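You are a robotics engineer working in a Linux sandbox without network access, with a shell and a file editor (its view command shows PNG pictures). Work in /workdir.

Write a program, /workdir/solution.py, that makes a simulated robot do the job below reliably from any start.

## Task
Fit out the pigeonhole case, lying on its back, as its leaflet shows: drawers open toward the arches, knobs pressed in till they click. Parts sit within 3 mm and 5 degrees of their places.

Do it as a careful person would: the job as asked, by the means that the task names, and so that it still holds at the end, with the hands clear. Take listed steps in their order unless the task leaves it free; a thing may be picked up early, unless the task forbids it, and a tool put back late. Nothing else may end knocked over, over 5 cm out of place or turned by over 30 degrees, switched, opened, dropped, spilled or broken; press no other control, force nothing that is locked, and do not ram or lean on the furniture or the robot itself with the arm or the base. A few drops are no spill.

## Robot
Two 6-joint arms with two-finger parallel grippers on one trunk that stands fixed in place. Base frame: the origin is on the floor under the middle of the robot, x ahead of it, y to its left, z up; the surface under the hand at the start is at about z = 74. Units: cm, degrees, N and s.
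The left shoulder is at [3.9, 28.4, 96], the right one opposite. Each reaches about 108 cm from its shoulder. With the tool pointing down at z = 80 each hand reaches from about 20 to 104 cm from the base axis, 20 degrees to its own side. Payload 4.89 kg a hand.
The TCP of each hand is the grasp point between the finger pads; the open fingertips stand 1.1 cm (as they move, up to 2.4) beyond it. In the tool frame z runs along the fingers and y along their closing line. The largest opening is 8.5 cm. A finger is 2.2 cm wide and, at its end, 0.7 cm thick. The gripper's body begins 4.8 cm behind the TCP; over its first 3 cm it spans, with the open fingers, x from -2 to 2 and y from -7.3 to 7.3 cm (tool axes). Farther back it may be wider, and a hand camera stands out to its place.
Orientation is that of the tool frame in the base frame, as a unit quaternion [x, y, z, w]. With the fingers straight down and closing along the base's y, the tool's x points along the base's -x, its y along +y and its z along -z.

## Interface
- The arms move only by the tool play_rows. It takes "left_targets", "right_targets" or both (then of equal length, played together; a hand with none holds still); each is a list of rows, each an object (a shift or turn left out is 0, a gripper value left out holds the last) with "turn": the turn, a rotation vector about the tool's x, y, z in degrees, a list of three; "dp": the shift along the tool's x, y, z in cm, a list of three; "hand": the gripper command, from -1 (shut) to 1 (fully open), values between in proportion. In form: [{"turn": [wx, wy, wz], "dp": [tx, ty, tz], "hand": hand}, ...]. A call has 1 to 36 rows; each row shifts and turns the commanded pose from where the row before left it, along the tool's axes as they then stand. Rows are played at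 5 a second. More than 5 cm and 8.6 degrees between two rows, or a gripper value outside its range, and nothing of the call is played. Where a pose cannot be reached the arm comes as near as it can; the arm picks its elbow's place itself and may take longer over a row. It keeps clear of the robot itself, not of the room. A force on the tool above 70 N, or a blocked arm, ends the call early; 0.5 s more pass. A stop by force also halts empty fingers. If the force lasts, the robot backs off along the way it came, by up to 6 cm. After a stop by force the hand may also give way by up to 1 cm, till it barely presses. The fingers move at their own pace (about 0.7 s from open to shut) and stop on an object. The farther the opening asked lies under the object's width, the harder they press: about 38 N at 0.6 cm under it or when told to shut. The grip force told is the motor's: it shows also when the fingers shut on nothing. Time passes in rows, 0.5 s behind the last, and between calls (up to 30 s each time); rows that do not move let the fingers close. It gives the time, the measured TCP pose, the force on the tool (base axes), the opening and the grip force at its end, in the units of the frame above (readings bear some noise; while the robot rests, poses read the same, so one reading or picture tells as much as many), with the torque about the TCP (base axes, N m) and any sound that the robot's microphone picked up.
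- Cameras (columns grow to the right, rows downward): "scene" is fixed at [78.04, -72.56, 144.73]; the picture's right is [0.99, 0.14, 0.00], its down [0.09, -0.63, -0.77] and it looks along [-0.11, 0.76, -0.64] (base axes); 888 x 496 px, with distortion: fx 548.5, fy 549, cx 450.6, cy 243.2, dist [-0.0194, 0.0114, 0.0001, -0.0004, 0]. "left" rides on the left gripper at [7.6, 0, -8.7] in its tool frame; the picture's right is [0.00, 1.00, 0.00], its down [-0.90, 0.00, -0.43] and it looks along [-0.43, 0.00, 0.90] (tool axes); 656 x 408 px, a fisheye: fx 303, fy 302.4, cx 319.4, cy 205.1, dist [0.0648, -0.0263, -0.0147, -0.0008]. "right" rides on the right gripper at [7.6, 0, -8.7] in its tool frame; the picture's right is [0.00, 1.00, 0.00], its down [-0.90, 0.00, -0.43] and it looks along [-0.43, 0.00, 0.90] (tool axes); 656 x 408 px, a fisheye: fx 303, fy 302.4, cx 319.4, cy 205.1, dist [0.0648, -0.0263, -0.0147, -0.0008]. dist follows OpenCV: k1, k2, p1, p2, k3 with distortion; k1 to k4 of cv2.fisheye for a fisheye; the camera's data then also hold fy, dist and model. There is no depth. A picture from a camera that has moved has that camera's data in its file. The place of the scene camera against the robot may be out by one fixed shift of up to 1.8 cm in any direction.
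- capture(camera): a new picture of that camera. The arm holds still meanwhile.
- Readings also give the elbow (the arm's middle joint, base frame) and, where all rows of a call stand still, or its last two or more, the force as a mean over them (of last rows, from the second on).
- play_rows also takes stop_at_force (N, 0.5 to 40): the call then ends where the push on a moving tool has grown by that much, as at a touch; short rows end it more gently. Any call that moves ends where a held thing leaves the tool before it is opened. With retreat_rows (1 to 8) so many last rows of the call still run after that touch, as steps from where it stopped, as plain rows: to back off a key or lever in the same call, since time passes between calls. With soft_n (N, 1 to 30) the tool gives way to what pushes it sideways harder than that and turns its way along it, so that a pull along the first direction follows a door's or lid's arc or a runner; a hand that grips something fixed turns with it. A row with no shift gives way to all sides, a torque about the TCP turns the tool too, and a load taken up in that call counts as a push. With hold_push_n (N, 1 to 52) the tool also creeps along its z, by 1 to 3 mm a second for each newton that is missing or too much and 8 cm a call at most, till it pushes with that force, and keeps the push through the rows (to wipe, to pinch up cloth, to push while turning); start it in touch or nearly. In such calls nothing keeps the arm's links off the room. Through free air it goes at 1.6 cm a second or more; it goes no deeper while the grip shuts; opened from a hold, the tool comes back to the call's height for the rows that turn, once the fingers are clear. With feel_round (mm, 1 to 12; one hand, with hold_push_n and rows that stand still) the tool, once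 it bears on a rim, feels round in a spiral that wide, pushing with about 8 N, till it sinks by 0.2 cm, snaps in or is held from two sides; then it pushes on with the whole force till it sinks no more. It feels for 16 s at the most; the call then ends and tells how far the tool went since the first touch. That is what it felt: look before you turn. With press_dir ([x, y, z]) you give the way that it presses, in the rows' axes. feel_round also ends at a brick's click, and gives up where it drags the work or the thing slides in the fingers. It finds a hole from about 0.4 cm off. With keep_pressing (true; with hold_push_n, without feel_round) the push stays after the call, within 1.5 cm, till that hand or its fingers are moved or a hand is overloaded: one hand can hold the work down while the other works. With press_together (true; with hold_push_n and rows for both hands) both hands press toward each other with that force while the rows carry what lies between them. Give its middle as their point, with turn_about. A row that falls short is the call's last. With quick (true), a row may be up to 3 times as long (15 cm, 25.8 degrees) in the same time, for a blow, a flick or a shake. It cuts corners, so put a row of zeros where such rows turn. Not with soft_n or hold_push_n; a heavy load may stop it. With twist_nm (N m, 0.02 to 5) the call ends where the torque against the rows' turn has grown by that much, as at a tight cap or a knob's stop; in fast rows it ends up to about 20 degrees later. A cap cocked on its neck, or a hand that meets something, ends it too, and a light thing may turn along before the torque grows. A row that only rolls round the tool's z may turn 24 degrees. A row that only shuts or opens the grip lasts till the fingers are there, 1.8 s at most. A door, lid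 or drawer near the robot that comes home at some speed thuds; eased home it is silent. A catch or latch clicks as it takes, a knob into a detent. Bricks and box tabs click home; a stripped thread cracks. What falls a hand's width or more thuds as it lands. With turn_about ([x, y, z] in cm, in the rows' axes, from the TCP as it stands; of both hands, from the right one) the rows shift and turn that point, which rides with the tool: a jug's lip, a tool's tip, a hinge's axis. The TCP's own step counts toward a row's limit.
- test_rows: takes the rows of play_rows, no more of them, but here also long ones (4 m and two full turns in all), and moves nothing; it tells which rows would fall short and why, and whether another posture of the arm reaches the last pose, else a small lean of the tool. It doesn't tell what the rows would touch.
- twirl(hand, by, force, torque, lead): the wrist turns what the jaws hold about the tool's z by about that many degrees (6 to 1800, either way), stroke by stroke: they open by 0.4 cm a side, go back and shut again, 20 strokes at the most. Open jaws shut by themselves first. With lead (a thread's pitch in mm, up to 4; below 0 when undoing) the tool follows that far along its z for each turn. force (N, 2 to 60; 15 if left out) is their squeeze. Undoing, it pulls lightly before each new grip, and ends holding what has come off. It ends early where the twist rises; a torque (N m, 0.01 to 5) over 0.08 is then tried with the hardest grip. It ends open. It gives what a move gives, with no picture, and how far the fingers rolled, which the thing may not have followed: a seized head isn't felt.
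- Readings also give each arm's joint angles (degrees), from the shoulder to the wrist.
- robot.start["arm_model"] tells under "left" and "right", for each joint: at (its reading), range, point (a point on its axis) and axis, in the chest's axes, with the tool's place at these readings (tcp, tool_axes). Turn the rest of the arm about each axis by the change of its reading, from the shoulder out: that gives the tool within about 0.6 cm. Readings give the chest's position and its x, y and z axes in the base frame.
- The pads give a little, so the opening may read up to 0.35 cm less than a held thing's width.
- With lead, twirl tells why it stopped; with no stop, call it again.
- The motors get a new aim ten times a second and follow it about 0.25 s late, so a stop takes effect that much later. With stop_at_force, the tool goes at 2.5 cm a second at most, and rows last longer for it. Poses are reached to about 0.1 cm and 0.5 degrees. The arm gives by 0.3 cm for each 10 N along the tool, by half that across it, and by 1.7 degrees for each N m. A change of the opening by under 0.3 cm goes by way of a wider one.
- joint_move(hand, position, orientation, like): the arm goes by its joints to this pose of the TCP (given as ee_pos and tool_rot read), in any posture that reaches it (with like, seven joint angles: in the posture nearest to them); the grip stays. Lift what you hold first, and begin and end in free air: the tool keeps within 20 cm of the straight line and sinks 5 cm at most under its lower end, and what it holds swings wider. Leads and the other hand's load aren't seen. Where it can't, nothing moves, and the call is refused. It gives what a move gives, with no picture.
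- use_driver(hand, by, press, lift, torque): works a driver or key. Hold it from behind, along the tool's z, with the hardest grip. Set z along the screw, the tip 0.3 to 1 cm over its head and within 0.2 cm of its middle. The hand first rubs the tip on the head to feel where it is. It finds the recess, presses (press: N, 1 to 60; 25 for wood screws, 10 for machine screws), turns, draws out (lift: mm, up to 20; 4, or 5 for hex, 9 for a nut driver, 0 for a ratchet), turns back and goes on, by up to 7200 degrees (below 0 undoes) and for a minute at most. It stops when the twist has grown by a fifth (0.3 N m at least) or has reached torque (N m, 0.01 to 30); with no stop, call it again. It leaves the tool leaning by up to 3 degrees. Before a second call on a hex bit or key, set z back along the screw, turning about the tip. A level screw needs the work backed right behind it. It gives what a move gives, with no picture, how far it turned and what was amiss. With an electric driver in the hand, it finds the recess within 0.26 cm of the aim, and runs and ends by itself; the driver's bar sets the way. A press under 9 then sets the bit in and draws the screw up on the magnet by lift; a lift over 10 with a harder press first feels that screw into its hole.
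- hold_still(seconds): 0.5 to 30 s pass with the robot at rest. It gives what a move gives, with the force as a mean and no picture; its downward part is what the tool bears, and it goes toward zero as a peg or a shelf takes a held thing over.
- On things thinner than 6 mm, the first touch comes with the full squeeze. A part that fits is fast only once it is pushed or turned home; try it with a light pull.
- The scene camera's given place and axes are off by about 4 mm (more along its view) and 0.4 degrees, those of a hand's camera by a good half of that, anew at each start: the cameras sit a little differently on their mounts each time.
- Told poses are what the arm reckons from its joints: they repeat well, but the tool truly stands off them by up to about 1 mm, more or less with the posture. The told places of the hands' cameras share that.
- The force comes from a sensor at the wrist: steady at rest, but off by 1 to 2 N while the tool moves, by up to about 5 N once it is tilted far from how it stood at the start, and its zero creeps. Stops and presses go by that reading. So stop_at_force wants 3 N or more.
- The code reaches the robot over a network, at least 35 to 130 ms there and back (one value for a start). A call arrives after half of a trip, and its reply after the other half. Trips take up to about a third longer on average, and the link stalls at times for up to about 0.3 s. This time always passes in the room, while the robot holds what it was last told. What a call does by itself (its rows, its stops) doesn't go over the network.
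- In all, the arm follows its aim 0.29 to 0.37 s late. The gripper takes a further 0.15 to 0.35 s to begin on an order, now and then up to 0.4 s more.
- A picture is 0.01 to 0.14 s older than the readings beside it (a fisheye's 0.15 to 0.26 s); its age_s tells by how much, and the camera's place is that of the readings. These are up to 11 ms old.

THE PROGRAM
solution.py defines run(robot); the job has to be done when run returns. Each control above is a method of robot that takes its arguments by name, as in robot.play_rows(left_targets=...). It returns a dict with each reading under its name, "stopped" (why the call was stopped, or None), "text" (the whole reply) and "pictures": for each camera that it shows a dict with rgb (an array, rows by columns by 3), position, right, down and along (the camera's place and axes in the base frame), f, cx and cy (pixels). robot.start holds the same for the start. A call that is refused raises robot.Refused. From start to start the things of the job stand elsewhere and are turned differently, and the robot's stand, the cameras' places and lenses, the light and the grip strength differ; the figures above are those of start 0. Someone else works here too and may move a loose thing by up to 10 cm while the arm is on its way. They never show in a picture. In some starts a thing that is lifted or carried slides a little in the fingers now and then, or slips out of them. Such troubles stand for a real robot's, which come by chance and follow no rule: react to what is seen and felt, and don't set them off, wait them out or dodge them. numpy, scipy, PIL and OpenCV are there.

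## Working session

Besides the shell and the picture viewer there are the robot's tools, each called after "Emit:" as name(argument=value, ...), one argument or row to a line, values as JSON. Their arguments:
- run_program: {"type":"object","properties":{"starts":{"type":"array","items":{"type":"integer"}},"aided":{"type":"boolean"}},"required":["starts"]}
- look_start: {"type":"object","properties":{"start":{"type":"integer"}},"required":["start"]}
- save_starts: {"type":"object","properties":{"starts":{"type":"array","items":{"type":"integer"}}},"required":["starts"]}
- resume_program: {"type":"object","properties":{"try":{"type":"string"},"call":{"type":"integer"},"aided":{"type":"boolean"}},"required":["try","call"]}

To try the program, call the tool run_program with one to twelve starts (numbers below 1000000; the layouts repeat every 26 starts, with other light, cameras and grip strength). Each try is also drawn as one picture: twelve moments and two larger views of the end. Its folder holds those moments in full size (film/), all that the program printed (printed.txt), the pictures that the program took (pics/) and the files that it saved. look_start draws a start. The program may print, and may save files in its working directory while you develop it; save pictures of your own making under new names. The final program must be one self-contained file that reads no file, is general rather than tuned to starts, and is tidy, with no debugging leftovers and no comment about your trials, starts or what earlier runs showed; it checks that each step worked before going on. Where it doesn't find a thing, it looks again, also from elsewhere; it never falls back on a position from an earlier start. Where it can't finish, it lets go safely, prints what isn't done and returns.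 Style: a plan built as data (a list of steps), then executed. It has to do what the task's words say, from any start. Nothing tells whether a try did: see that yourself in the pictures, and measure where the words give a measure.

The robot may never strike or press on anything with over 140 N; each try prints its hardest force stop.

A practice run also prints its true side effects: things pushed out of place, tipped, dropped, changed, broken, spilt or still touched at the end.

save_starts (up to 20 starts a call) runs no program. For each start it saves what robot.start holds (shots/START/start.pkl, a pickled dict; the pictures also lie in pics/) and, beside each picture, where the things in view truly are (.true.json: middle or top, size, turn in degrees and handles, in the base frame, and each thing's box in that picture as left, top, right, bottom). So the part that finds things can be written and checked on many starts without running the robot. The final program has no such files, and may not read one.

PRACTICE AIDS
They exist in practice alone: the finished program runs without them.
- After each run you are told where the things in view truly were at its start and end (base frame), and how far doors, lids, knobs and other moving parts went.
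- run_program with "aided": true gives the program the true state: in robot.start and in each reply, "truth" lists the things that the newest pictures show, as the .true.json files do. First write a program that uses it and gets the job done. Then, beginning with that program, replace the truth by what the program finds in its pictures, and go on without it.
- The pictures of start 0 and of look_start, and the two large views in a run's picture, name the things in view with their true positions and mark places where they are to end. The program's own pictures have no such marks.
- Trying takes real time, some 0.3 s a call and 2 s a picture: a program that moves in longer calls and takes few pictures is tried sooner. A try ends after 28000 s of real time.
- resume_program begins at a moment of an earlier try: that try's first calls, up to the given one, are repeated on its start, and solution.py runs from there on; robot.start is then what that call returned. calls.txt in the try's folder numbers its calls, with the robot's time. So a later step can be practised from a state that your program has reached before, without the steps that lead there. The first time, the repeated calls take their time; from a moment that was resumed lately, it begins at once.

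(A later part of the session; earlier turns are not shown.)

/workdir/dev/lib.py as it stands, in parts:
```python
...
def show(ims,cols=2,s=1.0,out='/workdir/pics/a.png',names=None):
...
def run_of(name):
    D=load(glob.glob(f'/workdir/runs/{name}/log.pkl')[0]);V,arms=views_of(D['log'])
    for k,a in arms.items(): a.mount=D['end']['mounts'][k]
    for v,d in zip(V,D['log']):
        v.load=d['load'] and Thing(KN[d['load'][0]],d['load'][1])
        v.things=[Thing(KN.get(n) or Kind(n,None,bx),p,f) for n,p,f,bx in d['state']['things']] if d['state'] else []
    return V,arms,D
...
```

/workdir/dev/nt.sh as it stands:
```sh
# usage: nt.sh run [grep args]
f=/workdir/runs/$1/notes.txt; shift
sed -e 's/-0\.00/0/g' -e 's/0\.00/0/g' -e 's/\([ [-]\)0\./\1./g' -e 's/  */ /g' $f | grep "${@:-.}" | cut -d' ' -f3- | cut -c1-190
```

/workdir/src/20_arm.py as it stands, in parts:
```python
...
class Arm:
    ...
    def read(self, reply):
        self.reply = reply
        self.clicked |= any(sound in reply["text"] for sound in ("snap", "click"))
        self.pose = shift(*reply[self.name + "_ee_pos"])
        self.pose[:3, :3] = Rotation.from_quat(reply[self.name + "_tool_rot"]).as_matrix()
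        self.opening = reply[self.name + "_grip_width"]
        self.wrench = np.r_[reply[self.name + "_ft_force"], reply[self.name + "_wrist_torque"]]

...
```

```bash
cd /workdir; cat src/30_view.py src/40_shapes.py src/60_bench.py
```

```text
# ---------------------------------------------------------------------------- pictures

class View:
    """A picture of a hand's camera, with the hand's pose at that moment."""

    def __init__(self, picture, arm):
        self.arm, self.hand, self.opening = arm, arm.pose, arm.opening
        self.focal = np.array([picture["f"], picture["fy"]])
        self.centre = np.array([picture["cx"], picture["cy"]])
        self.lens = np.array(picture["dist"], float)
        self.rgb = np.asarray(picture["rgb"])

    @staticmethod
    def told_pose(picture):
        pose = shift(*picture["position"])
        pose[:3, :3] = np.array([picture["right"], picture["down"], picture["along"]]).T
        return pose

    @property
    def pose(self):
        return self.hand @ self.arm.mount

    @property
    def eye(self):
        return self.pose[:3, 3]

    def project(self, points):
        local = moved(inverse(self.pose), points)
        radius = np.hypot(local[..., 0], local[..., 1]) + 1e-9
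        angle = np.minimum(np.arctan2(radius, local[..., 2]), 1.25)
        bent = angle * np.polyval([*self.lens[::-1], 1], angle ** 2)
        return local[..., :2] * (bent / radius)[..., None] * self.focal + self.centre

    def rays(self, pixels):
        """Unit directions, in the camera's frame, through the given pixels."""
        flat = (np.asarray(pixels, float) - self.centre) / self.focal
        bent = np.linalg.norm(flat, axis=-1, keepdims=True) + 1e-9
        table = np.linspace(0, 1.15, 200)
        angle = np.interp(bent, table * np.polyval([*self.lens[::-1], 1], table ** 2), table)
        return np.concatenate([flat / bent * np.sin(angle), np.cos(angle)], -1)

    def smooth(self):
        return cv2.GaussianBlur(self.rgb.astype(np.float32), (0, 0), 0.7)

    def usable(self):
        """1 where the picture shows the room, 0 on the gripper and outside the lens."""
        height, width = self.rgb.shape[:2]
        pixels = np.mgrid[1.5:width:4, 1.5:height:4].T
        rays = self.rays(pixels.reshape(-1, 2))
        mount = self.arm.mount
        free = ~hidden(mount[:3, 3], moved(mount, 30 * rays), hand_boxes(round(self.opening, 1))[:9])
        free = (free & (rays[:, 2] > 0.53)).reshape(pixels.shape[:2]).astype(np.float32)
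        return cv2.resize(cv2.erode(free, np.ones((3, 3))), (width, height))

    def shows(self, points, blockers):
        """Which of the points are in plain sight."""
        return ((sample(self.usable, self.project(points)[None])[0] > 0.99)
                & ~hidden(self.eye, points, blockers))

    def tones(self):
        """How warm, green and light each pixel is, against the table's blue."""
        red, green, blue = cv2.split(np.log(self.smooth + 4))
        tones = cv2.merge([red - blue, green - (red + blue) / 2, (red + green + blue) / 3])
        room = tones[::4, ::4][self.usable[::4, ::4] > 0.9]
        room = room[room[:, 2] > np.percentile(room[:, 2], 10)]
        return tones - np.median(room[room[:, 0] < np.percentile(room[:, 0], 6) + 0.08], axis=0)


def sample(image, pixels):
    pixels = np.asarray(pixels, np.float32)
    return cv2.remap(image, pixels[..., 0], pixels[..., 1], cv2.INTER_LINEAR)


def ramp(values, low, high):
    return np.clip((values - low) / (high - low), 0, 1)


def table_top(warm, green, light):
    """For the table's colour, against the floor's and the wall's; wood may lie anywhere."""
    return np.interp(warm, [0.1, 0.2, 0.5, 0.7], [1, -1, -1, 0])


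def orange(warm, green, light):
    return 2 * ramp(warm, 0.65, 0.85) * ramp(green, 0.04, 0.1) - 1


def lit_wood(warm, green, light):
    return np.clip(light + warm / 2, 0, 1.1) * ramp(warm, 0.15, 0.35)


def walnut(warm, green, light):
    """1 for dark wood, -1 for the table and the mat, 0 for what else may stand before it."""
    wood = ramp(warm, 0.2, 0.36)
    return wood * ramp(green + 0.1 * np.maximum(light, -0.2), 0.035, 0.005) + wood - 1


def paper(warm, green, light):
    return 2 * ramp(light, 0.15, 0.35) * ramp(warm, 0.12, 0.2) * ramp(warm, 0.65, 0.5) - 1


class Grid:
    """A level raster in a frame of its own."""

    def __init__(self, frame, xs, ys, cell):
        self.frame, self.cell = frame, cell
        self.xy = np.mgrid[xs[0]:xs[1]:cell, ys[0]:ys[1]:cell].T
        self.shape = self.xy.shape[:2]

    def points(self, z):
        return moved(self.frame, np.dstack([self.xy, np.full(self.shape, z - self.frame[2, 3])]))

    def slice(self, views, z, colour, steep=4, blockers=stack()):
        """What the views together show of a colour at this height; steep looks count most."""
        points = self.points(z)
        coarse = points[1::3, 1::3]
        total, weights = np.zeros(self.shape, np.float32), 0.03
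        for view in views:
            pixels = view.project(points)
            free = ~hidden(view.eye, coarse.reshape(-1, 3), blockers).reshape(coarse.shape[:2])
            weight = (sample(view.usable, pixels) * unit(view.eye - points)[..., 2] ** steep
                      * cv2.resize(np.float32(free), self.shape[::-1]) ** 3)
            total += weight * colour(*cv2.split(sample(view.tones, pixels)))
            weights = weights + weight
        return (total / weights).astype(np.float32)

    def match(self, layers, yaws, apart=2.0):
        """The places where a pattern fits, best first, as (score, pose).

        Each layer is a slice, the pattern's points on it, and the weight of their mean.
        """
        best, best_yaw = np.full(self.shape, -9, np.float32), np.zeros(self.shape)
        for yaw in yaws:
            score = 0
            for image, points, weight in layers:
                cells = np.rint(points @ turn(z=-yaw)[:2, :2] / self.cell).astype(int)
                reach = abs(cells).max(0)
                kernel = np.zeros(2 * reach[::-1] + 1, np.float32)
                np.add.at(kernel, tuple((cells + reach).T[::-1]), weight / len(cells))
                score = score + cv2.filter2D(image, -1, kernel, borderType=cv2.BORDER_CONSTANT)
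            best_yaw[score > best] = yaw
            best = np.maximum(best, score)
        peaks = best >= cv2.dilate(best, np.ones((2 * int(apart / self.cell) + 1,) * 2))
        order = np.argsort(-best[peaks])[:24]
        return [(score, self.frame @ shift(*xy) @ turn(z=yaw)) for score, xy, yaw
                in zip(best[peaks][order], self.xy[peaks][order], best_yaw[peaks][order])]


# ------------------------------------------------------------------------------ shapes
# Every thing's frame has its origin in the middle of its top face, with z upward.

UP = np.array([0.0, 0.0, 1.0])


def rectangle(width, depth, x=0.0, y=0.0):
    return np.array([(-1, -1), (1, -1), (1, 1), (-1, 1)]) * (width / 2, depth / 2) + (x, y)


def mirrored(right_half):
    """An outline from its right half, which is listed from front to back."""
    return np.r_[right_half, np.array(right_half)[::-1] * (-1, 1)]


def walk(outline, spacing, margin=0.0):
    """Points along a counter-clockwise outline, and the outward normal at each."""
    points, normals = [], []
    for a, b in zip(outline, np.roll(outline, -1, 0)):
        length = np.linalg.norm(b - a)
        count = max(1, round((length - 2 * margin) / spacing), 3 * bool(margin and length > 0.5))
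        if length > 2 * margin:
            way = (b - a) / length
            points += [a + way * (margin + (length - 2 * margin) * (k + 0.5) / count)
                       for k in range(count)]
            normals += [(way[1], -way[0])] * count
    return np.array(points), np.array(normals)


def level(xy, z=0.0):
    return np.c_[xy, np.full(len(xy), z)]


class Prism:
    """A flat-topped shape with upright sides.  Light tops also stand out from their sides."""

    def __init__(self, outlines, height, spacing=0.3, light=True):
        self.outlines, self.height, self.light = outlines, height, light
        walks = [walk(outline, spacing, 0.08) for outline in outlines]
        self.points, self.normals = (level(np.concatenate(part)) for part in zip(*walks))
        self.corners = []
        for outline in outlines:
            ways = level(unit(np.roll(outline, -1, 0) - outline))
            for corner, before, after in zip(outline, np.roll(ways, 1, 0), ways):
                if np.cross(before, after)[2] > 0.7 and height:
                    self.corners += [([*corner, -depth], np.cross(before, UP), np.cross(after, UP))
                                     for depth in np.arange(0.25, height - 0.1, spacing)]

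    def pattern(self, margin):
        """Points just inside and just outside the top's edge."""
        return [(self.points + side * margin * self.normals)[:, :2] for side in (-1, 1)]

    def edges(self, eye):
        """The edges that show from the eye: points, directions and which way is out."""
        facing = np.sum(unit(eye - self.points) * self.normals, 1)
        side = facing * self.height / (np.linalg.norm(eye - self.points, axis=1) + self.height)
        top, foot = (side < 0.001) | (self.light & (side > 0.01)), side >= 0.001
        along = np.cross(UP, self.normals)
        lower = [(self.points[foot] - self.height * UP, along[foot], self.normals[foot] - UP)]
        if self.corners:
            points, first, second = np.array(self.corners).swapaxes(0, 1)
            rim = np.sum((eye - points) * first, 1) * np.sum((eye - points) * second, 1) < 0
            lower.append((points[rim], 0 * points[rim] + UP, (first + second)[rim]))
        lower = [np.concatenate(part) for part in zip(*lower)]
        crossings = eye + (lower[0] - eye) * eye[2] / (eye[2] - lower[0][:, 2:])
        free = [cv2.pointPolygonTest(np.float32(self.outlines[0]), (x, y), True) < 0.005
                for x, y, _ in crossings]
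        return [np.concatenate([upper[top], below[free]])
                for upper, below in zip((self.points, along, self.normals), lower)]


class Turned:
    """A round shape, given by the radius and the height of its rings."""

    light = False

    def __init__(self, rings):
        self.radii, self.heights = np.array(rings, float).T
        angles = np.radians(np.arange(0, 360, 6))
        self.rounds = np.c_[np.cos(angles), np.sin(angles), 0 * angles]
        self.points = np.concatenate([radius * self.rounds + z * UP for radius, z in rings])
        self.normals = np.tile(self.rounds, (len(rings), 1))

    def pattern(self, margin):
        """Points within and just outside its widest ring."""
        return [self.rounds[:, :2] * (self.radii.max() + side * margin) for side in (-1, 1.5)]

    def edges(self, eye):
        """Its outline: the points whose line of sight passes through none of the rings."""
        share = (eye[2] - self.heights) / (eye[2] - self.points[:, 2:])
        crossings = eye[:2] + share[..., None] * (self.points[:, None, :2] - eye[:2])
        rim = np.all(np.linalg.norm(crossings, axis=2) > self.radii - 0.002, 1)
        return self.points[rim], np.cross(UP, self.normals[rim]), self.normals[rim]


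def find_edges(view, shape, pose, blockers, reach):
    """Looks across each edge of the shape, `reach` pixels either way, for it in the picture.

    Returns the edge's points, and in the picture: where they are, the way across, and
    the contrast there.
    """
    points, along, out = shape.edges(moved(inverse(pose), view.eye))
    shown = view.shows(moved(pose, points), blockers)
    points, along, out = points[shown], along[shown], out[shown]
    pixels = view.project(moved(pose, points))
    if not len(points):
        return points, pixels, pixels, np.zeros(0)
    tangent = unit(view.project(moved(pose, points + 0.01 * along)) - pixels)
    across = tangent[:, ::-1] * (1, -1)
    outward = view.project(moved(pose, points + 0.01 * out)) - pixels
    across *= np.sign(np.sum(across * outward, 1))[:, None]
    offsets = np.arange(-reach - 1.5, reach + 1.6, 0.5)
    probes = pixels[:, None] + offsets[:, None] * across[:, None]
    profile = sum(sample(view.smooth, probes + k * tangent[:, None]) for k in (-1.2, 0, 1.2)) / 3
    drop, offsets = profile[:, :-4] - profile[:, 4:], offsets[2:-2]
    contrast = np.linalg.norm(drop, axis=2) / np.sqrt(3)
    if shape.light:
        contrast = np.where((points[:, 2:] == 0) & (drop[..., 0] < 0), 0.3, 1) * contrast
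    peak = (contrast[:, 1:-1] >= contrast[:, :-2]) & (contrast[:, 1:-1] > contrast[:, 2:])
    liking = peak * np.sqrt(contrast[:, 1:-1]) * np.exp(-0.5 * (offsets[1:-1] / reach) ** 2)
    rows, best = np.arange(len(points)), liking.argmax(1) + 1
    before, at, after = (contrast[rows, best + k] for k in (-1, 0, 1))
    offset = offsets[best] + 0.25 * ((after - before) / (2 * at - before - after + 1e-6)).clip(-2, 2)
    return points, pixels + offset[:, None] * across, across, at * peak.any(1)


def fit(views, shape, pose, spread, blockers=stack(), reaches=(5, 3, 2), calibrate=(),
        pivot=np.eye(4)):
    """Fits a shape's pose to the edges in the views.

    `spread` tells how far the pose may be off along and about the axes of `pivot` (0: not
    at all).  The camera mounts of the arms in `calibrate` are fitted along.  Returns the
    pose and the share of the edges that the pictures bear out.
    """
    spread = np.r_[spread, [0.4, 0.4, 0.4, 0.5, 0.5, 0.5] * len(calibrate)]
    mounts, free = [arm.mount for arm in calibrate], np.flatnonzero(spread)

    def placed(values):
        steps = np.zeros(len(spread))
        steps[free] = values * spread[free]
        for k, arm in enumerate(calibrate):
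            arm.mount = mounts[k] @ as_pose(steps[6 * k + 6:6 * k + 12])
        return pose @ pivot @ as_pose(steps[:6]) @ inverse(pivot)

    def misses(values):
        guess = placed(values)
        return np.concatenate([np.sum((view.project(moved(guess, points)) - seen) * across, 1)
                               for view, (points, seen, across, _) in zip(views, edges)])

    values, ones = np.zeros(len(free)), np.eye(len(free))
    for reach in reaches:
        edges = [find_edges(view, shape, placed(values), blockers, reach) for view in views]
        weights = ramp(np.concatenate([[], *[edge[3] for edge in edges]]), 2, 12)
        if weights.sum() < 8:
            return placed(0 * values), 0.0
        miss = misses(values)
        slopes = np.stack([misses(values + 0.01 * one) - miss for one in ones], 1) / 0.01
        change = 0 * values
        for _ in range(12):
            pull = slopes.T * weights / (1 + ((miss + slopes @ change) / (0.2 * reach)) ** 2)
            change = -np.linalg.solve(pull @ slopes + ones, pull @ miss + values)
        values = values + change
    return placed(values), float(np.mean((abs(misses(values)) < 0.9) & (weights > 0.2)))


# ------------------------------------------------------- the table and what stands on it

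class Bench:
    """Knows where things stand, and takes the hands among them."""

    def __init__(self, robot):
        self.arms = [Arm(robot, "left"), Arm(robot, "right")]
        self.views = [View(robot.start["pictures"][arm.name], arm) for arm in self.arms]
        self.room = stack(box((-20, 14), (-55, 55), (0, 95)))
        self.unknown = stack(box((22, 150), (-150, 150), (0, TABLE + 27.5)))
        self.things, self.calibrated, self.surveys = [], [], itertools.count()
        self.case = self.table = self.length = self.active = None

    # ---- moving

    def boxes(self, *without):
        return stack(*[thing.boxes for thing in self.things if thing not in without])

    def clearance(self, arm, poses):
        """The least room that the arm and its load have at these poses."""
        other, = [one for one in self.arms if one is not arm]
        parked = other.rest if self.active else other.pose
        movers = stack(*[arm.boxes(pose, arm.opening) for pose in poses],
                       *[pose @ arm.load.boxes for pose in poses if arm.load])
        return gaps(movers, stack(self.room, self.unknown, self.boxes(),
                                  other.boxes(parked, other.opening))).min()

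    def route(self, arm, goal):
        """Poses on a clear way to the goal, no higher than they need be."""
        def raised(pose, height):
            pose = shift(z=max(0, height - pose[2, 3])) @ pose
            inward = shift(*np.sign(np.hypot(*(pose[:2, 3] - arm.base[:2])) - 50)
                           * unit(arm.base[:2] - pose[:2, 3]))
            for _ in range(25):
                if arm.reaches(pose):
                    break
                pose = inward @ pose
            return pose

        ways = []
        for height in TABLE + np.array([0, 18, 24, 30, 36, 42]):
            stops = [arm.pose, raised(arm.pose, height), raised(goal, height), goal]
            if any(arm.joints(stop) is None for stop in stops):
                continue
            way = [pose for a, b in zip(stops, stops[1:]) if not np.allclose(a, b)
                   for pose in arm.swept(a, b)] or [goal]
            room = self.clearance(arm, way[1:] or way)
            if room > min(2.5, self.clearance(arm, [goal]) - 0.3):
                return way
            ways.append((room, way))
        room, way = max(ways, key=lambda entry: entry[0], default=(0, None))
        if room < 0.4:
            raise Trouble(f"no clear way for the {arm.name} hand")
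        return way

    def travel(self, arm, goal):
        """Takes one hand to the goal; the other one waits by its shoulder."""
        if self.active not in (None, arm):
            self.travel(self.active, self.active.rest)
        self.active = self.active and arm
        arm.play(self.route(arm, goal))
        if distance(arm.pose, goal) > 1.5:
            raise Trouble(f"the {arm.name} hand did not get where it was sent")

    def nearest(self, point):
        return sorted(self.arms, key=lambda arm: np.hypot(*(point[:2] - arm.base[:2])))

    def look_at(self, arm, point, height, yaws, leans=(0, 15, 30)):
        """Takes a picture of a point from above, if the hand can get there."""
        for lean, yaw in itertools.product(leans, yaws):
            pose = down(0, 0, height, yaw, lean)
            camera = pose @ arm.mount
            sight = camera[:3, :3] @ (0, -0.24, 1)
            spot = camera[:3, 3] + sight * (point[2] - camera[2, 3]) / sight[2]
            pose = shift(*(point - spot)[:2]) @ pose
            if arm.reaches(pose) and self.clearance(arm, [pose]) > 1.5:
                self.travel(arm, pose)
                self.views.append(arm.look())
                return self.views[-1:]
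        return []

    # ---- getting to know the place

    def explore(self):
        for arm in self.arms:
            arm.play(arm.swept(arm.pose, down(*arm.pose[:2, 3] * 0.95, TABLE + 39)))
        for arm in self.arms:
            self.travel(arm, arm.rest)
        self.active = self.arms[0]
        self.find_case()
        self.find_table()
        del self.views[:2]
        self.survey()
        self.find_leaflet()
        for arm in {view.arm: None for view in self.views}:
            self.calibrate(arm)

    def find_case(self):
        grid = Grid(np.eye(4), (20, 105), (-90, 60), 1.0)
        inside = np.mgrid[-16:17, -8:9].reshape(2, -1).T
        around = walk(rectangle(42, 25), 0.5)[0]
        for y in (25, -30, 0, -60, None):
            image = grid.slice(self.views, RIM - 4, orange, 1)
            score, rough = grid.match([(image, inside, 1), (image, around, -0.5)], range(0, 180, 5))[0]
            if score > 0.5 and self.fit_case(shift(z=RIM) @ rough):
                return
            if y is not None:
                spot = np.array([60, y, TABLE])
                self.look_at(self.nearest(spot)[0], spot, TABLE + 40, (0, 30, -30))
        raise Trouble("the case was not found")

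    def fit_case(self, rough):
        """Looks at the case from above and fits its rim; the first time, either way round."""
        centre, first = rough[:3, 3], self.case is None
        arm = self.nearest(centre)[0]
        ahead = np.degrees(np.arctan2(*(centre - arm.base)[1::-1]))
        views = [view for x, yaw in ((-6, -110), (6, -20), (-6, 70), (6, 150)) for view in
                 self.look_at(arm, moved(rough, (x, 0, 0)), TABLE + 31.5, [ahead + yaw])]
        grid = Grid(rough, (-30, 30), (-21, 21), 0.25)
        image = grid.slice(views, RIM, lit_wood)
        inside, outside = CASE.shape.pattern(0.4)
        _, pose = grid.match([(image, inside, 1), (image, outside, -1)], np.arange(-30, 31, 1.5))[0]
        mount, tried = arm.mount, []
        for _ in range(4):
            pose, support = fit(views, CASE.shape, pose @ turn(z=180 * first), (0.5, 0.5, 0, 0, 0, 1),
                                reaches=(9, 6, 4, 3, 2), calibrate=[arm] * first)
            tried.append((support, pose, arm.mount))
        support, pose, arm.mount = max([*tried, (0.8 if first else 0.5, None, mount)],
                                       key=lambda entry: entry[0])
        if pose is not None:
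            self.place_case(pose)
        return pose is not None

    def place_case(self, pose):
        """Notes where the case stands; what is fitted in it goes along."""
        if self.case is None:
            self.case = Thing(CASE, pose, True)
            self.things.append(self.case)
        change = pose @ inverse(self.case.pose)
        for thing in self.things:
            if thing.fitted:
                thing.pose = change @ thing.pose

    def find_table(self):
        """Finds the table's frame: x runs along its front edge, from its left corner."""
        centre = self.case.pose[:3, 3]
        grid = Grid(shift(*centre), (-70, 70), (-70, 70), 1.0)
        blue = grid.slice(self.views, TABLE, table_top, 2).ravel()
        blue, points = np.maximum(blue, 0.3 * blue), grid.points(TABLE).reshape(-1, 3) - centre
        fits = []
        for yaw in np.arange(-170, -10) + round(np.degrees(np.arctan2(centre[1], centre[0]))):
            x, y, _ = moved(turn(z=-yaw), points).T
            total = np.histogram2d(x, y, 200, [(-100, 100)] * 2, weights=blue)[0].cumsum(0).cumsum(1)
            strips = total[:, TABLE_DEPTH:] - total[:, :-TABLE_DEPTH]
            front = np.argmax((strips[115:].max(0) - strips[:85].min(0))[50:90]) + 50
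            left, right = strips[:85, front].argmin(), strips[115:, front].argmax() + 115
            fits.append((strips[right, front] - strips[left, front], yaw, left, right, front))
        _, yaw, left, right, front = max(fits)
        self.table = shift(*centre[:2]) @ turn(z=yaw) @ shift(left - 99, front - 99, TABLE)
        self.length = right - left
        self.room = stack(self.room, self.table @ box((-10, 150), (-10, TABLE_DEPTH), (-9, 0)),
                          self.table @ box((-10, 150), (TABLE_DEPTH - 2, 90), (0, 99)))

    def survey(self):
        """Photographs the table round the case, from other spots each time."""
        turn_no = next(self.surveys)
        middle = moved(inverse(self.table), self.case.pose[:3, 3])[0]
        main = self.nearest(self.case.pose[:3, 3])[0]
        xs = [x for x in middle + np.arange(-45, 55, 18) - 9 * (turn_no % 2)
              if 0 < x < self.length]
        spots = [(x, 9 + 6 * turn_no % 12, 40) for x in xs] + [(x, 35 - 6 * turn_no % 12, -40)
                                                              for x in xs[::-1]]
        for arm in self.nearest(self.case.pose[:3, 3])[::-1]:
            for k, (x, y, yaw) in enumerate(spots):
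                spot = moved(self.table, (x, y, 3))
                near = np.hypot(*(spot - main.base)[:2]) < 80
                if arm is (main if near else self.nearest(spot)[0]):
                    back = heading(self.table) + 90
                    ahead = np.degrees(np.arctan2(*(spot - arm.base)[1::-1]))
                    self.look_at(arm, spot, TABLE + 30.5,
                                 (back + yaw * (-1) ** (k + turn_no), back, ahead))

    def find_leaflet(self):
        grid = Grid(self.table, (-10, self.length), (25, TABLE_DEPTH + 10), 0.6)
        xs, layers = np.linspace(-19.5, 19.5, 27), []
        for height in (0.5, 5, 10, 15):
            image = grid.slice(self.views, TABLE + height, paper, 2)
            y = max(1, height * np.tan(np.radians(30)))
            layers += [(image, np.c_[xs, 0 * xs + y], 1),
                       (image, np.array([(x, y) for x in (-23, -22, 22, 23)]), -0.3)]
        layers.append((layers[0][0], np.c_[xs, 0 * xs - 1], -1))
        score, pose = grid.match(layers, np.arange(-39, 40, 1.5))[0]
        if score < 1.5:
            raise Trouble("the leaflet was not found")
        self.things.append(Thing(LEAFLET, pose))
        self.unknown = stack(self.table @ box((0, self.length), (0, TABLE_DEPTH), (0, 10.2)))

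    def calibrate(self, arm):
        """Finds how the camera sits on the hand, from pictures of the case's rim."""
        if arm in self.calibrated:
            return
        ahead = np.degrees(np.arctan2(*(self.case.pose[:3, 3] - arm.base)[1::-1]))
        views = []
        for x, height, yaw, lean in ((-9, 18, -125, 0), (9, 18, -60, 0), (0, 27, -15, 12),
                                     (-9, 17, 20, 12), (9, 24, 70, 0), (0, 18, 130, 0)):
            views += self.look_at(arm, moved(self.case.pose, (x, 0, 0)), TABLE + height,
                                  ahead + yaw * np.array([1, 0.7, 0.4, 0]), (lean, lean + 15))
        pose, support = fit(views, CASE.shape, self.case.pose, (0.5, 0.5, 0, 0, 0, 1),
                            reaches=(9, 6, 4, 3, 2), calibrate=[arm])
        if support < 0.6:
            raise Trouble(f"the {arm.name} camera could not be calibrated")
        self.place_case(pose)
        self.calibrated.append(arm)
```

```bash
cd /workdir; cat src/70_finder.py src/75_planner.py; cat dev/lib.py dev/sub.py
```

```text
# ------------------------------------------------------------------- finding the parts

class Finder:
    """Finds the loose parts on the bench, and finds them again when they have moved."""

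    def __init__(self, bench):
        self.bench = bench

    def loose(self, kind):
        return [thing for thing in self.bench.things if thing.kind is kind and not thing.fitted]

    def missing(self, *kinds):
        return [kind for kind in kinds
                if sum(thing.kind is kind for thing in self.bench.things) < kind.count]

    def take_stock(self, *kinds):
        """Surveys the table afresh while parts of these kinds are unaccounted for."""
        bench = self.bench
        for again in (False, True, True, True):
            if again and self.missing(*kinds):
                bench.views = []
                bench.survey()
            for kind in self.missing(*kinds):
                self.search(kind, bench.views, Grid(bench.table, (-4, bench.length),
                                                    (-4, TABLE_DEPTH), 0.2))

    def seek(self, kind, spot):
        """Looks for a part round the spot where it was last, then all over the table."""
        bench = self.bench
        bench.views = []
        for yaw in heading(bench.table) + np.array([30, 150, 90, -90]):
            toward = moved(turn(z=yaw), (-3, 0, 0))
            for arm in bench.nearest(spot):
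                if arm in bench.calibrated and bench.look_at(
                        arm, spot + toward, TABLE + 28, yaw + np.array([0, 30, -30, 60, -60])):
                    break
        self.search(kind, bench.views, Grid(shift(*spot[:2], TABLE), (-35, 35), (-35, 35), 0.2))
        self.take_stock(kind)

    def search(self, kind, views, grid):
        """Adds to the bench's things those of this kind that the views show."""
        bench = self.bench
        image = grid.slice(views, TABLE + kind.top - kind.widest, kind.colour, 4, bench.boxes())
        inside, outside = kind.shape.pattern(0.25)
        yaws = np.arange(0, kind.period, 50 / (5 + abs(inside).max() * 1.5))
        for score, pose in grid.match([(image, inside, 1), (image, outside, -1)], yaws, 1.4):
            pose, others = shift(z=kind.top) @ pose, bench.boxes()
            if score < kind.score or not self.missing(kind):
                break
            if gaps(pose @ kind.boxes, others).min() < -0.4:
                continue
            best = self.best_views(views, pose, others)
            pose, support = max((self.measure(best, kind, pose @ turn(z=yaw), others, 4)
                                 for yaw in (0, 180)), key=lambda entry: entry[1])
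            if support > 0.38:
                bench.things.append(Thing(kind, pose))
                if kind is DRAWER:
                    self.face(bench.things[-1], views)
        if kind.rack and len(self.loose(kind)) == kind.count:
            pose = self.loose(kind)[0].pose.copy()
            pose[:2, 3] = np.mean([thing.pose[:2, 3] for thing in self.loose(kind)], 0)
            bench.things.append(Thing(Kind("rack", None, stack(block(*kind.rack, 1.9, top=-7))), pose))

    @staticmethod
    def measure(views, kind, pose, blockers, reach):
        """Fits a part that stands on its foot: on the table, unless it is plainly higher."""
        spread = np.array([0.3, 0.3, 0.1 * (not kind.rack), 0, 0, 3 * (kind is not KNOB)])
        pose, support = fit(views, kind.shape, pose, spread, blockers, (reach, 4, 3, 2))
        above = pose[2, 3] - TABLE - kind.top
        if above > 0.18:
            return pose, support
        return fit(views, kind.shape, shift(z=-above) @ pose, spread * (1, 1, 0, 0, 0, 1),
                   blockers, (3, 2))

    @staticmethod
    def best_views(views, pose, blockers):
        point = pose[:3, 3]
        seeing = [view for view in views if view.shows(point[None], blockers)[0]]
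        return sorted(seeing, key=lambda view: np.sum((view.eye - point) ** 2)
                      / (view.eye - point)[2])[:5]

    def face(self, drawer, views):
        """Turns a drawer's frame so that y points out of its open side.

        Into the open side the light falls from above, so it is darkest under the front.
        """
        bench, vote = self.bench, 0.0
        across, depths = np.mgrid[-2.7:2.7:7j, 1.3:7.9:12j].reshape(2, -1)
        for yaw in (None, -90, 90, -60, 120, -120, 60):
            if yaw is not None:
                way = drawer.pose @ turn(z=yaw)
                views = bench.look_at(bench.nearest(way[:3, 3])[0], moved(way, (-8, 0, -4)),
                                      TABLE + 18, [heading(way)], (0, 15))
            for view, side in itertools.product(views, (1, -1)):
                points = moved(drawer.pose, np.c_[across, 0 * across + 1.9 * side, -depths])
                facing = side * unit(view.eye - points.mean(0)) @ drawer.pose[:3, 1]
                shown = view.shows(points, bench.boxes(drawer))
                if facing > 0.28 and shown.mean() > 0.6:
                    light = sample(view.tones, view.project(points)[None])[0, shown, 2]
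                    vote += side * facing * (np.polyfit(depths[shown], light, 1)[0] - 0.015)
            if abs(vote) > 0.04:
                break
        drawer.pose = drawer.pose @ turn(z=180 * (vote < 0))


# --------------------------------------------------------- choosing how to hold a part

CARRY = TABLE + 13.0
LEANS = (0, 10, -10, 20, -20, 30, -30, 40, -40, 50, -50)


@dataclass
class Move:
    """A way to take a part to a goal: its place in the case or, with no place, the table."""
    cost: float
    arm: Arm
    part: Thing
    grip: Grip
    hold: np.ndarray
    goal: np.ndarray
    place: np.ndarray
    proud: float            # it is let go this far over its goal


def lifted(pose, opening, load=stack()):
    """The pose straight above at which hand and load pass over all that is on the table."""
    boxes = pose @ stack(hand_boxes(round(opening, 1)), load)
    lowest = (boxes[:, 2, 3] - abs(boxes[:, 2, :3]).sum(1)).min()
    return shift(z=max(0.0, CARRY - lowest)) @ pose


def shortfall(room, wanted):
    return np.inf if room < 0.12 else 6 * max(0.0, 1 - room / wanted) ** 2


class Planner:
    """Weighs arms, grips and leans by how much room and reach they leave."""

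    def __init__(self, bench):
        self.bench = bench
        self.shunned = []       # moves that have gone wrong

    def awkwardness(self, arm, pose, grip, load, others, tips_need):
        """How awkward it is for the hand to stand at this pose, and to rise from it."""
        if not (arm.reaches(pose) and arm.reaches(top := lifted(pose, grip.opening, load))):
            return np.inf
        hand = pose @ stack(hand_boxes(round(grip.width, 1))[:2], hand_boxes(round(grip.opening, 1)))
        around = stack(others, self.bench.room)
        return (shortfall(gaps(hand[:6], others).min(), tips_need)
                + shortfall(gaps(hand[6:], around).min(), 1.0)
                + shortfall(gaps(arm.link_boxes(pose), around).min() - 1.5, 2.0)
                + max(0, 30 - arm.joints(top)[2]) / 15)

    def choose(self, part, place=None, spot=None, without=(), least=30.0):
        """The least awkward move of a part to a place or a spot; None if all cost too much."""
        bench, kind, best = self.bench, part.kind, None
        others = bench.boxes(part, *without)
        goals = [spot] if place is None else [bench.case.pose @ place @ turn(z=yaw) for yaw
                                              in range(0, 360, max(kind.period, 45))]

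        def releases(grip):
            """How far over its goal the part may be let go, and at what cost."""
            if place is not None and kind.flush:
                return [(grip.depth, 0)]
            return [(0, 0), (grip.depth, 2)][:1 + (place is not None and kind.entry > 8)]

        options = [(grip.cost + abs(lean) / 10 + 0.3 * (arm is not bench.active), arm, grip, flip, lean)
                   for grip in kind.grips if place is None or not grip.slew
                   for arm in bench.arms for flip in (0, 180) for lean in LEANS]
        for cost, arm, grip, flip, lean in sorted(options, key=lambda option: option[0]):
            if cost >= least:
                break
            hold, held = grip.hold(flip, lean), part.pose @ grip.swing
            load = inverse(hold) @ kind.boxes
            cost += self.awkwardness(arm, held @ hold, grip, load, others, 0.7)
            if cost >= least or (grip.slew and gaps(held @ kind.boxes, others).min() < 0.5):
                continue
            eye = (held @ hold @ arm.mount)[:3, 3]
            cost += 3 * hidden(eye, moved(part.pose, kind.shape.points[::5]), others).mean()
            cost += 2 * sum(move.arm is arm and np.allclose(move.hold, hold) for move in self.shunned)
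            for goal, (proud, extra) in itertools.product(goals, releases(grip)):
                total = cost + extra + self.awkwardness(arm, shift(z=proud + 0.25 * bool(proud)) @ goal @ hold,
                                                        grip, load, others, 0.2)
                if total < least:
                    least, best = total, Move(total, arm, part, grip, hold, goal, place, proud)
        return best

    def free_spots(self, part):
        """Poses in which a part has room on the table, those between the arms first."""
        bench, kind = self.bench, part.kind
        others = stack(bench.boxes(part), bench.case.pose @ block(42, 26, 9))
        spots = [bench.table @ shift(x, y, kind.height) @ turn(z=yaw)
                 for x in np.arange(8, bench.length - 8, 4) for y in range(7, 50, 4)
                 for yaw in range(0, 360, 45)]
        for spot in sorted(spots, key=lambda spot: np.linalg.norm(spot[:2, 3] - (55, 0))):
            outline = moved(inverse(bench.table) @ spot, kind.shape.points)[:, :2]
            if (np.all((outline > 3.5) & (outline < (bench.length - 4, TABLE_DEPTH - 8)))
                    and gaps(spot @ kind.boxes, others).min() > 2.5):
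                yield spot

    def relay(self, part, place, least=40.0):
        """A move to a spot on the table from where the part gets to its place more easily."""
        best = None
        for spot in itertools.islice(self.free_spots(part), 0, 150, 5):
            second = self.choose(Thing(part.kind, spot), place, without=[part], least=min(least, 6))
            first = second and self.choose(part, spot=spot, least=least - second.cost)
            if first:
                least, best = first.cost + second.cost - 0.5, first
        return best

    def plan(self, parts, places):
        """Shares out the places among the parts, and returns the move to begin with."""
        costs = [[getattr(self.choose(part, place, without=parts, least=15), "cost", 30)
                  for place in places] for part in parts]
        pairs = [(parts[i], places[j]) for i, j in zip(*linear_sum_assignment(costs))]
        moves = [move for part, place in pairs if (move := self.choose(part, place))]
        if not moves:
            moves = [move for part, place in pairs if (move := self.relay(part, place))]
        move = min(moves, key=lambda move: move.cost, default=None)
        if move is None:
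            raise Trouble(f"no {parts[0].kind.name} can be taken to its place")
        if move.place is not None and move.cost > 5 and move.part.kind.height < 2:
            return self.relay(move.part, move.place, move.cost + 1) or move
        return move


"""dev: load the src files into one namespace"""
import glob,pickle,sys,os,time
import numpy as np
np.set_printoptions(precision=2,suppress=True,linewidth=170)
for _f in sorted(glob.glob('/workdir/src/*.py')):
    exec(compile(open(_f).read(),_f,'exec'))
class FakeRobot:
    def __init__(s,start): s.start=start
def load(f): return pickle.load(open(f,'rb'))
def start_of(n): return load(f'/workdir/shots/{n}/start.pkl')
import json
def truth(n):
    out={}
    for c in('scene','left','right'):
        for t in json.load(open(f'/workdir/shots/{n%26}/pics/000_{c}.true.json'))['things']: out[(t['name'],tuple(t['centre']))]=t
    return list(out.values())
_PIC=start_of(0)['pictures']['left']
def views_of(log,arms=None):
    if arms is None:
        r=FakeRobot(start_of(0));arms={k:Arm(r,k) for k in('left','right')}
        for d in log: arms[d['arm']].mount=d['mount'].copy()
    V=[]
    for d in log:
        a=arms[d['arm']];a.pose=d['hand'];a.opening=d['opening']
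        v=View(dict(_PIC,rgb=cv2.imdecode(d['rgb'],1)),a);v.tag=d['tag'];V.append(v)
    return V,arms
def show(ims,cols=2,s=1.0,out='/workdir/pics/a.png',names=None):
    o=[]
    for k,i in enumerate(ims):
        if i.dtype!=np.uint8: i=np.uint8(np.clip(i,0,1)*255)
        i=np.dstack([i]*3) if i.ndim==2 else i[...,::-1]
        i=np.ascontiguousarray(cv2.resize(i,None,fx=s,fy=s,interpolation=cv2.INTER_CUBIC if s>1 else cv2.INTER_AREA))
        cv2.putText(i,str(names[k] if names else k),(4,14),0,.5,(0,255,255));o.append(i)
    H=max(i.shape[0] for i in o);W=max(i.shape[1] for i in o)
    o=[cv2.copyMakeBorder(i,0,H-i.shape[0]+2,0,W-i.shape[1]+2,0) for i in o]
    while len(o)%cols: o.append(o[0]*0)
    cv2.imwrite(out,np.vstack([np.hstack(o[k:k+cols]) for k in range(0,len(o),cols)]))
def mosaic(V,g,z):
    num=0;den=1e-9
    for v in V:
        P=g.points(z);uv=v.project(P);w=sample(v.usable,uv)*(unit(v.eye-P)[...,2])**24
        num=num+w[...,None]*sample(v.rgb,uv);den=den+w[...,None]
    return np.uint8(num/den)
def survey_of(n):
    f=sorted(glob.glob(f'/workdir/runs/*_start{n}/survey.pkl'))[-1];return load(f)
def bench_of(n):
    D=survey_of(n);V,arms=views_of(D['log'])
    for k,a in arms.items(): a.mount=D['mounts'][k]
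    b=Bench(FakeRobot(start_of(n)));b.arms=[arms['left'],arms['right']];b.views=V
    b.table=D['table'];b.length=D['length']
    b.things=[Thing({"case":CASE,"leaflet":LEAFLET}[k],p,k=="case") for k,p in D['things']];b.case=b.things[0]
    b.room=stack(b.room,b.table@box((-10,150),(-10,TABLE_DEPTH),(-9,0)),b.table@box((-10,150),(TABLE_DEPTH-2,90),(0,99)))
    return b
def crop(v,p,r=50,s=3):
    u=v.project(np.array(p,float));M=np.array([[s,0,s*(r-u[0])],[0,s,s*(r-u[1])]])
    return cv2.warpAffine(v.rgb,M,(2*r*s,2*r*s),flags=cv2.INTER_CUBIC)
def tpose(t): return shift(*t['centre'][:2],t['foot_top_z'][1])@turn(z=t['yaw'])
KN={k.name:k for k in(CASE,LEAFLET,HOLDER,DIVIDER,SLAT,DRAWER,KNOB,VALANCE,CORNICE)}
def run_of(name):
    D=load(glob.glob(f'/workdir/runs/{name}/log.pkl')[0]);V,arms=views_of(D['log'])
    for k,a in arms.items(): a.mount=D['end']['mounts'][k]
    for v,d in zip(V,D['log']):
        v.load=d['load'] and Thing(KN[d['load'][0]],d['load'][1])
        v.things=[Thing(KN.get(n) or Kind(n,None,bx),p,f) for n,p,f,bx in d['state']['things']] if d['state'] else []
    return V,arms,D
def zoom(v,p,w=110,h=80,s=4,over=()):
    u=v.project(np.array(p,float)) if len(p)==3 else np.array(p,float);M=np.array([[s,0,s*(w-u[0])],[0,s,s*(h-u[1])]])
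    im=cv2.warpAffine(v.rgb,M,(int(2*w*s),int(2*h*s)),flags=cv2.INTER_CUBIC)
    for shape,pose in over:
        for q in v.project(moved(pose,shape.edges(moved(inverse(pose),v.eye))[0])):
            cv2.circle(im,tuple(np.int32(np.rint(M@[*q,1]))),1,(255,0,0),-1)
    return im
def sub(f,*pairs):
    f='/workdir/src/'+f;s=open(f).read()
    for a,b in pairs:
        assert s.count(a)==1,(f,a,s.count(a))
        s=s.replace(a,b)
    open(f,'w').write(s)
def between(f,a,b,new):
    f='/workdir/src/'+f;s=open(f).read();i=s.index(a);j=s.index(b,i) if b else len(s)
    open(f,'w').write(s[:i]+new+s[j:])
```

```bash
cd /workdir; sh dev/nt.sh 018_start0 -v -E "feel|divider |> |case |held|pick" | awk '/valance/{f=1} f' | head -60; echo ----; sh dev/nt.sh 018_start1 -v -E "feel|divider |case |held|pick" | awk '/valance/{f=1} f' | cut -c1-150 | head -70
```

```text
v118 move valance -12.30 right [59.24 -4.19 74.90] G(7.7,90,0.0,0.0) -90 0 0
v121 shut 7.73 [-.03 0 .03 0 -.11 0] .56
v123 shake
v123 shake
v123 rest 0 0 0 .52
v123 push -.06 [-.80 -.10 3.00 -.09 -.06 .03]
v124 placed -.06 False
v124 move valance 12.30 right [62.19 -15.84 74.90] G(7.7,90,0.0,0.0) -90 0 0
v127 shut 7.73 [.01 0 -.06 0 -.10 0] .62
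v129 shake
v129 rest 0 0 0 .48
v129 push -.08 [-.70 .20 2.20 -.07 -.04 .03]
v130 placed -.08 False
v130 move valance 4.10 left [46.80 13.75 74.90] G(7.7,90,0.0,0.0) 90 -10 1.30
v133 shut 7.73 [-.02 0 -.01 0 -.08 0] .59
v135 shake
v135 rest 0 0 0 .55
v135 push 0 [-.30 -.70 1.30 .08 -.04 -.01]
v136 placed 0 False
v136 move valance -4.10 right [74.44 -9.15 74.90] G(2.6,0.0,3.3,0.0) 180 -20 4.15
v139 shut 2.55 [-.03 0 0 0 -.11 0] .46
v141 rest 0 0 0 .48
v141 push -.17 [-.30 -.10 1.50 .03 .02 .04]
v142 placed -.17 False
v142 move cornice 0 right [91.65 -16.93 75.40] G(2.15,0.0,0,0) 180 0 .62
v147 shut 2.18 [-.01 0 .01 0 .04 0] .97
v149 rest 0 0 0 -.02
v150 placed 0 False
v150 END
----
v117 move valance -4.10 right [56.92 -.89 74.90] G(1.3,0.0,0.0,0.0) 180 0 0
v120 shut 1.29 [.10 0 .04 0 -.16 0] .70
v122 rest 0 0 0 .46
v122 > play_rows ['stop_at_force'] stopped in row 15 (right hand): F
v122 push -.04 [-.90 -.30 1.00 0 -.09 -.01]
v123 placed -.04 False
v123 move valance -12.30 right [65.27 -9.02 74.90] G(7.7,90,0.0,0.0) -90 0 0
v126 shut 7.73 [-.08 0 -.01 0 -.10 0] .56
v128 shake
v128 rest 0 0 0 .55
v128 push -.06 [-1.00 -.50 3.50 -.04 -.03 -.02]
v129 placed -.06 False
v129 move valance 4.10 right [60.99 -14.59 74.90] G(7.7,90,0.0,0.0) -90 0 0
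v132 shut 7.73 [.05 0 0 0 -.26 0] .59
v134 rest 0 0 0 .54
v134 > play_rows ['stop_at_force'] stopped in row 9 (right hand): F
v134 push -.04 [-.70 -.10 .60 .02 -.09 .02]
v135 placed -.04 False
v135 move valance 12.30 right [74.66 -14.61 74.90] G(7.7,90,0.0,0.0) -90 -10 1.00
v138 shut 7.73 [-.01 0 -.10 0 -.03 0] .58
v140 rest 0 0 0 .55
v140 > play_rows ['stop_at_force'] stopped in row 8 (right hand): F
v140 push .51 [-1.30 -.30 .40 .03 -.17 0]
v140 > play_rows ['stop_at_force'] stopped in row 3 (right hand): F
v140 push .51 [-.80 0 -.20 .01 -.11 -.01]
v140 > play_rows ['stop_at_force'] stopped in row 4 (right hand): F
v140 push .51 [-1.00 0 0 -.01 -.11 -.01]
v140 > play_rows ['stop_at_force'] stopped in row 3 (right hand): F
v140 push .51 [-1.20 -.30 -.10 .06 -.12 0]
v141 placed .51 False
v141 trouble the valance stands proud
v141 END
```

```bash
cd /workdir; ls start0/pics; ls runs/018_start0 runs/018_start0/film
```

```text
000_left.json
000_left.png
000_right.json
000_right.png
000_scene.json
000_scene.png
runs/018_start0:
calls.txt
film
film.png
log.pkl
notes.txt
pics
printed.txt
solution.py

runs/018_start0/film:
00_0s.png
01_51s.png
02_108s.png
03_153s.png
04_270s.png
05_417s.png
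06_649s.png
07_847s.png
08_1046s.png
09_1221s.png
10_1507s.png
11_1815s.png
```

```bash
cd /workdir; export OMP_NUM_THREADS=1; sh dev/nt.sh 018_start0 . | awk '/v136 move/{f=1} f' | head -40; cat > dev/t30.py <<'E'
exec(open('/workdir/dev/lib.py').read())
V,arms,D=run_of(sys.argv[1]);ids=list(map(int,sys.argv[2].split(',')));s=float(sys.argv[3]) if len(sys.argv)>3 else 1
show([V[i].rgb for i in ids],cols=int(sys.argv[4]) if len(sys.argv)>4 else 2,s=s,names=ids)
E
python dev/t30.py 018_start0 140,141,142,150
```

```text
v136 move valance -4.10 right [74.44 -9.15 74.90] G(2.6,0.0,3.3,0.0) 180 -20 4.15
v137 pick .75 .72 [.23 -.05 0 0 0 -.16]
v138 pick .57 .49 [0 0 0 0 0 .21]
v139 held .46 [.14 -.03 .01 0 .18 0]
v139 shut 2.55 [-.03 0 0 0 -.11 0] .46
v140 held .52 [.13 -.03 -.02 0 -.05 0]
v140 case .79 [-.02 .05 0 0 0 .15]
v140 divider .71 -8.19 -.30
v140 divider .93 0 -.16
v141 held .39 [.10 -.01 .05 0 .71 0]
v141 case .80 [-.05 -.01 0 0 0 .05]
v141 divider .78 -8.19 -.29
v141 divider .93 0 -.13
v141 feel [.04 .02 1.19 0 .05 .01] [0 0 0] [0 0 0]
v141 feel [.03 .02 1.09 0 .05 .01] [-.10 -.10 -.20] [.01 -.02 .03]
v141 feel [.02 .02 1.09 0 .05 .01] [0 -.20 -.20] [.03 .01 .03]
v141 feel [-.05 -.08 .99 0 .05 .01] [0 .40 0] [-.04 -.01 -.01]
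v141 feel [.05 .02 .89 0 .05 .01] [-.20 .20 .80] [-.02 .06 .02]
v141 feel [-.04 .05 .83 0 .05 .01] [.20 -1.10 1.20] [-.01 .04 .02]
v141 feel [.04 .01 .70 .07 -.43 -.02] [0 -.40 -.10] [.05 -.01 .03]
v141 feel [.02 -.01 .64 .14 -.28 -.01] [-.20 -.70 .90] [.12 -.01 .04]
v141 feel [.03 0 .56 -.29 .17 -.05] [-.20 -.80 .70] [.12 0 .06]
v141 feel [0 -.01 .48 -.29 .17 -.05] [.30 -.40 1.20] [.11 .05 .01]
v141 rest 0 0 0 .48
v141 push -.17 [-.30 -.10 1.50 .03 .02 .04]
v142 placed -.17 False
v142 move cornice 0 right [91.65 -16.93 75.40] G(2.15,0.0,0,0) 180 0 .62
v145 pick .75 .98 [.03 .03 0 0 0 -.08]
v146 pick .71 .56 [.01 -.01 0 0 0 .03]
v147 held .97 [.01 -.04 .05 0 .64 0]
v147 shut 2.18 [-.01 0 .01 0 .04 0] .97
v148 held .77 [0 -.02 -.02 0 -.49 0]
v148 case .58 [.04 .01 0 0 0 -.08]
v149 held .83 [0 -.03 -.01 0 -.23 0]
v149 case .59 [0 .06 0 0 0 -.05]
v149 feel [-.01 -.04 1.16 -.09 -.06 -.12] [0 0 0] [0 0 0]
v149 feel [0 -.03 1.05 .25 .33 -.13] [-.30 .10 0] [-.04 -.04 .02]
v149 feel [-.03 .05 .93 -.09 -.06 .39] [-.40 -.10 .30] [-.02 -.06 .01]
v149 feel [.02 .02 .88 -.09 -.06 -.12] [0 -.10 0] [0 .02 .01]
v149 feel [.01 .01 .73 -.09 -.06 -.12] [.30 .20 -.30] [-.04 .05 0]
```

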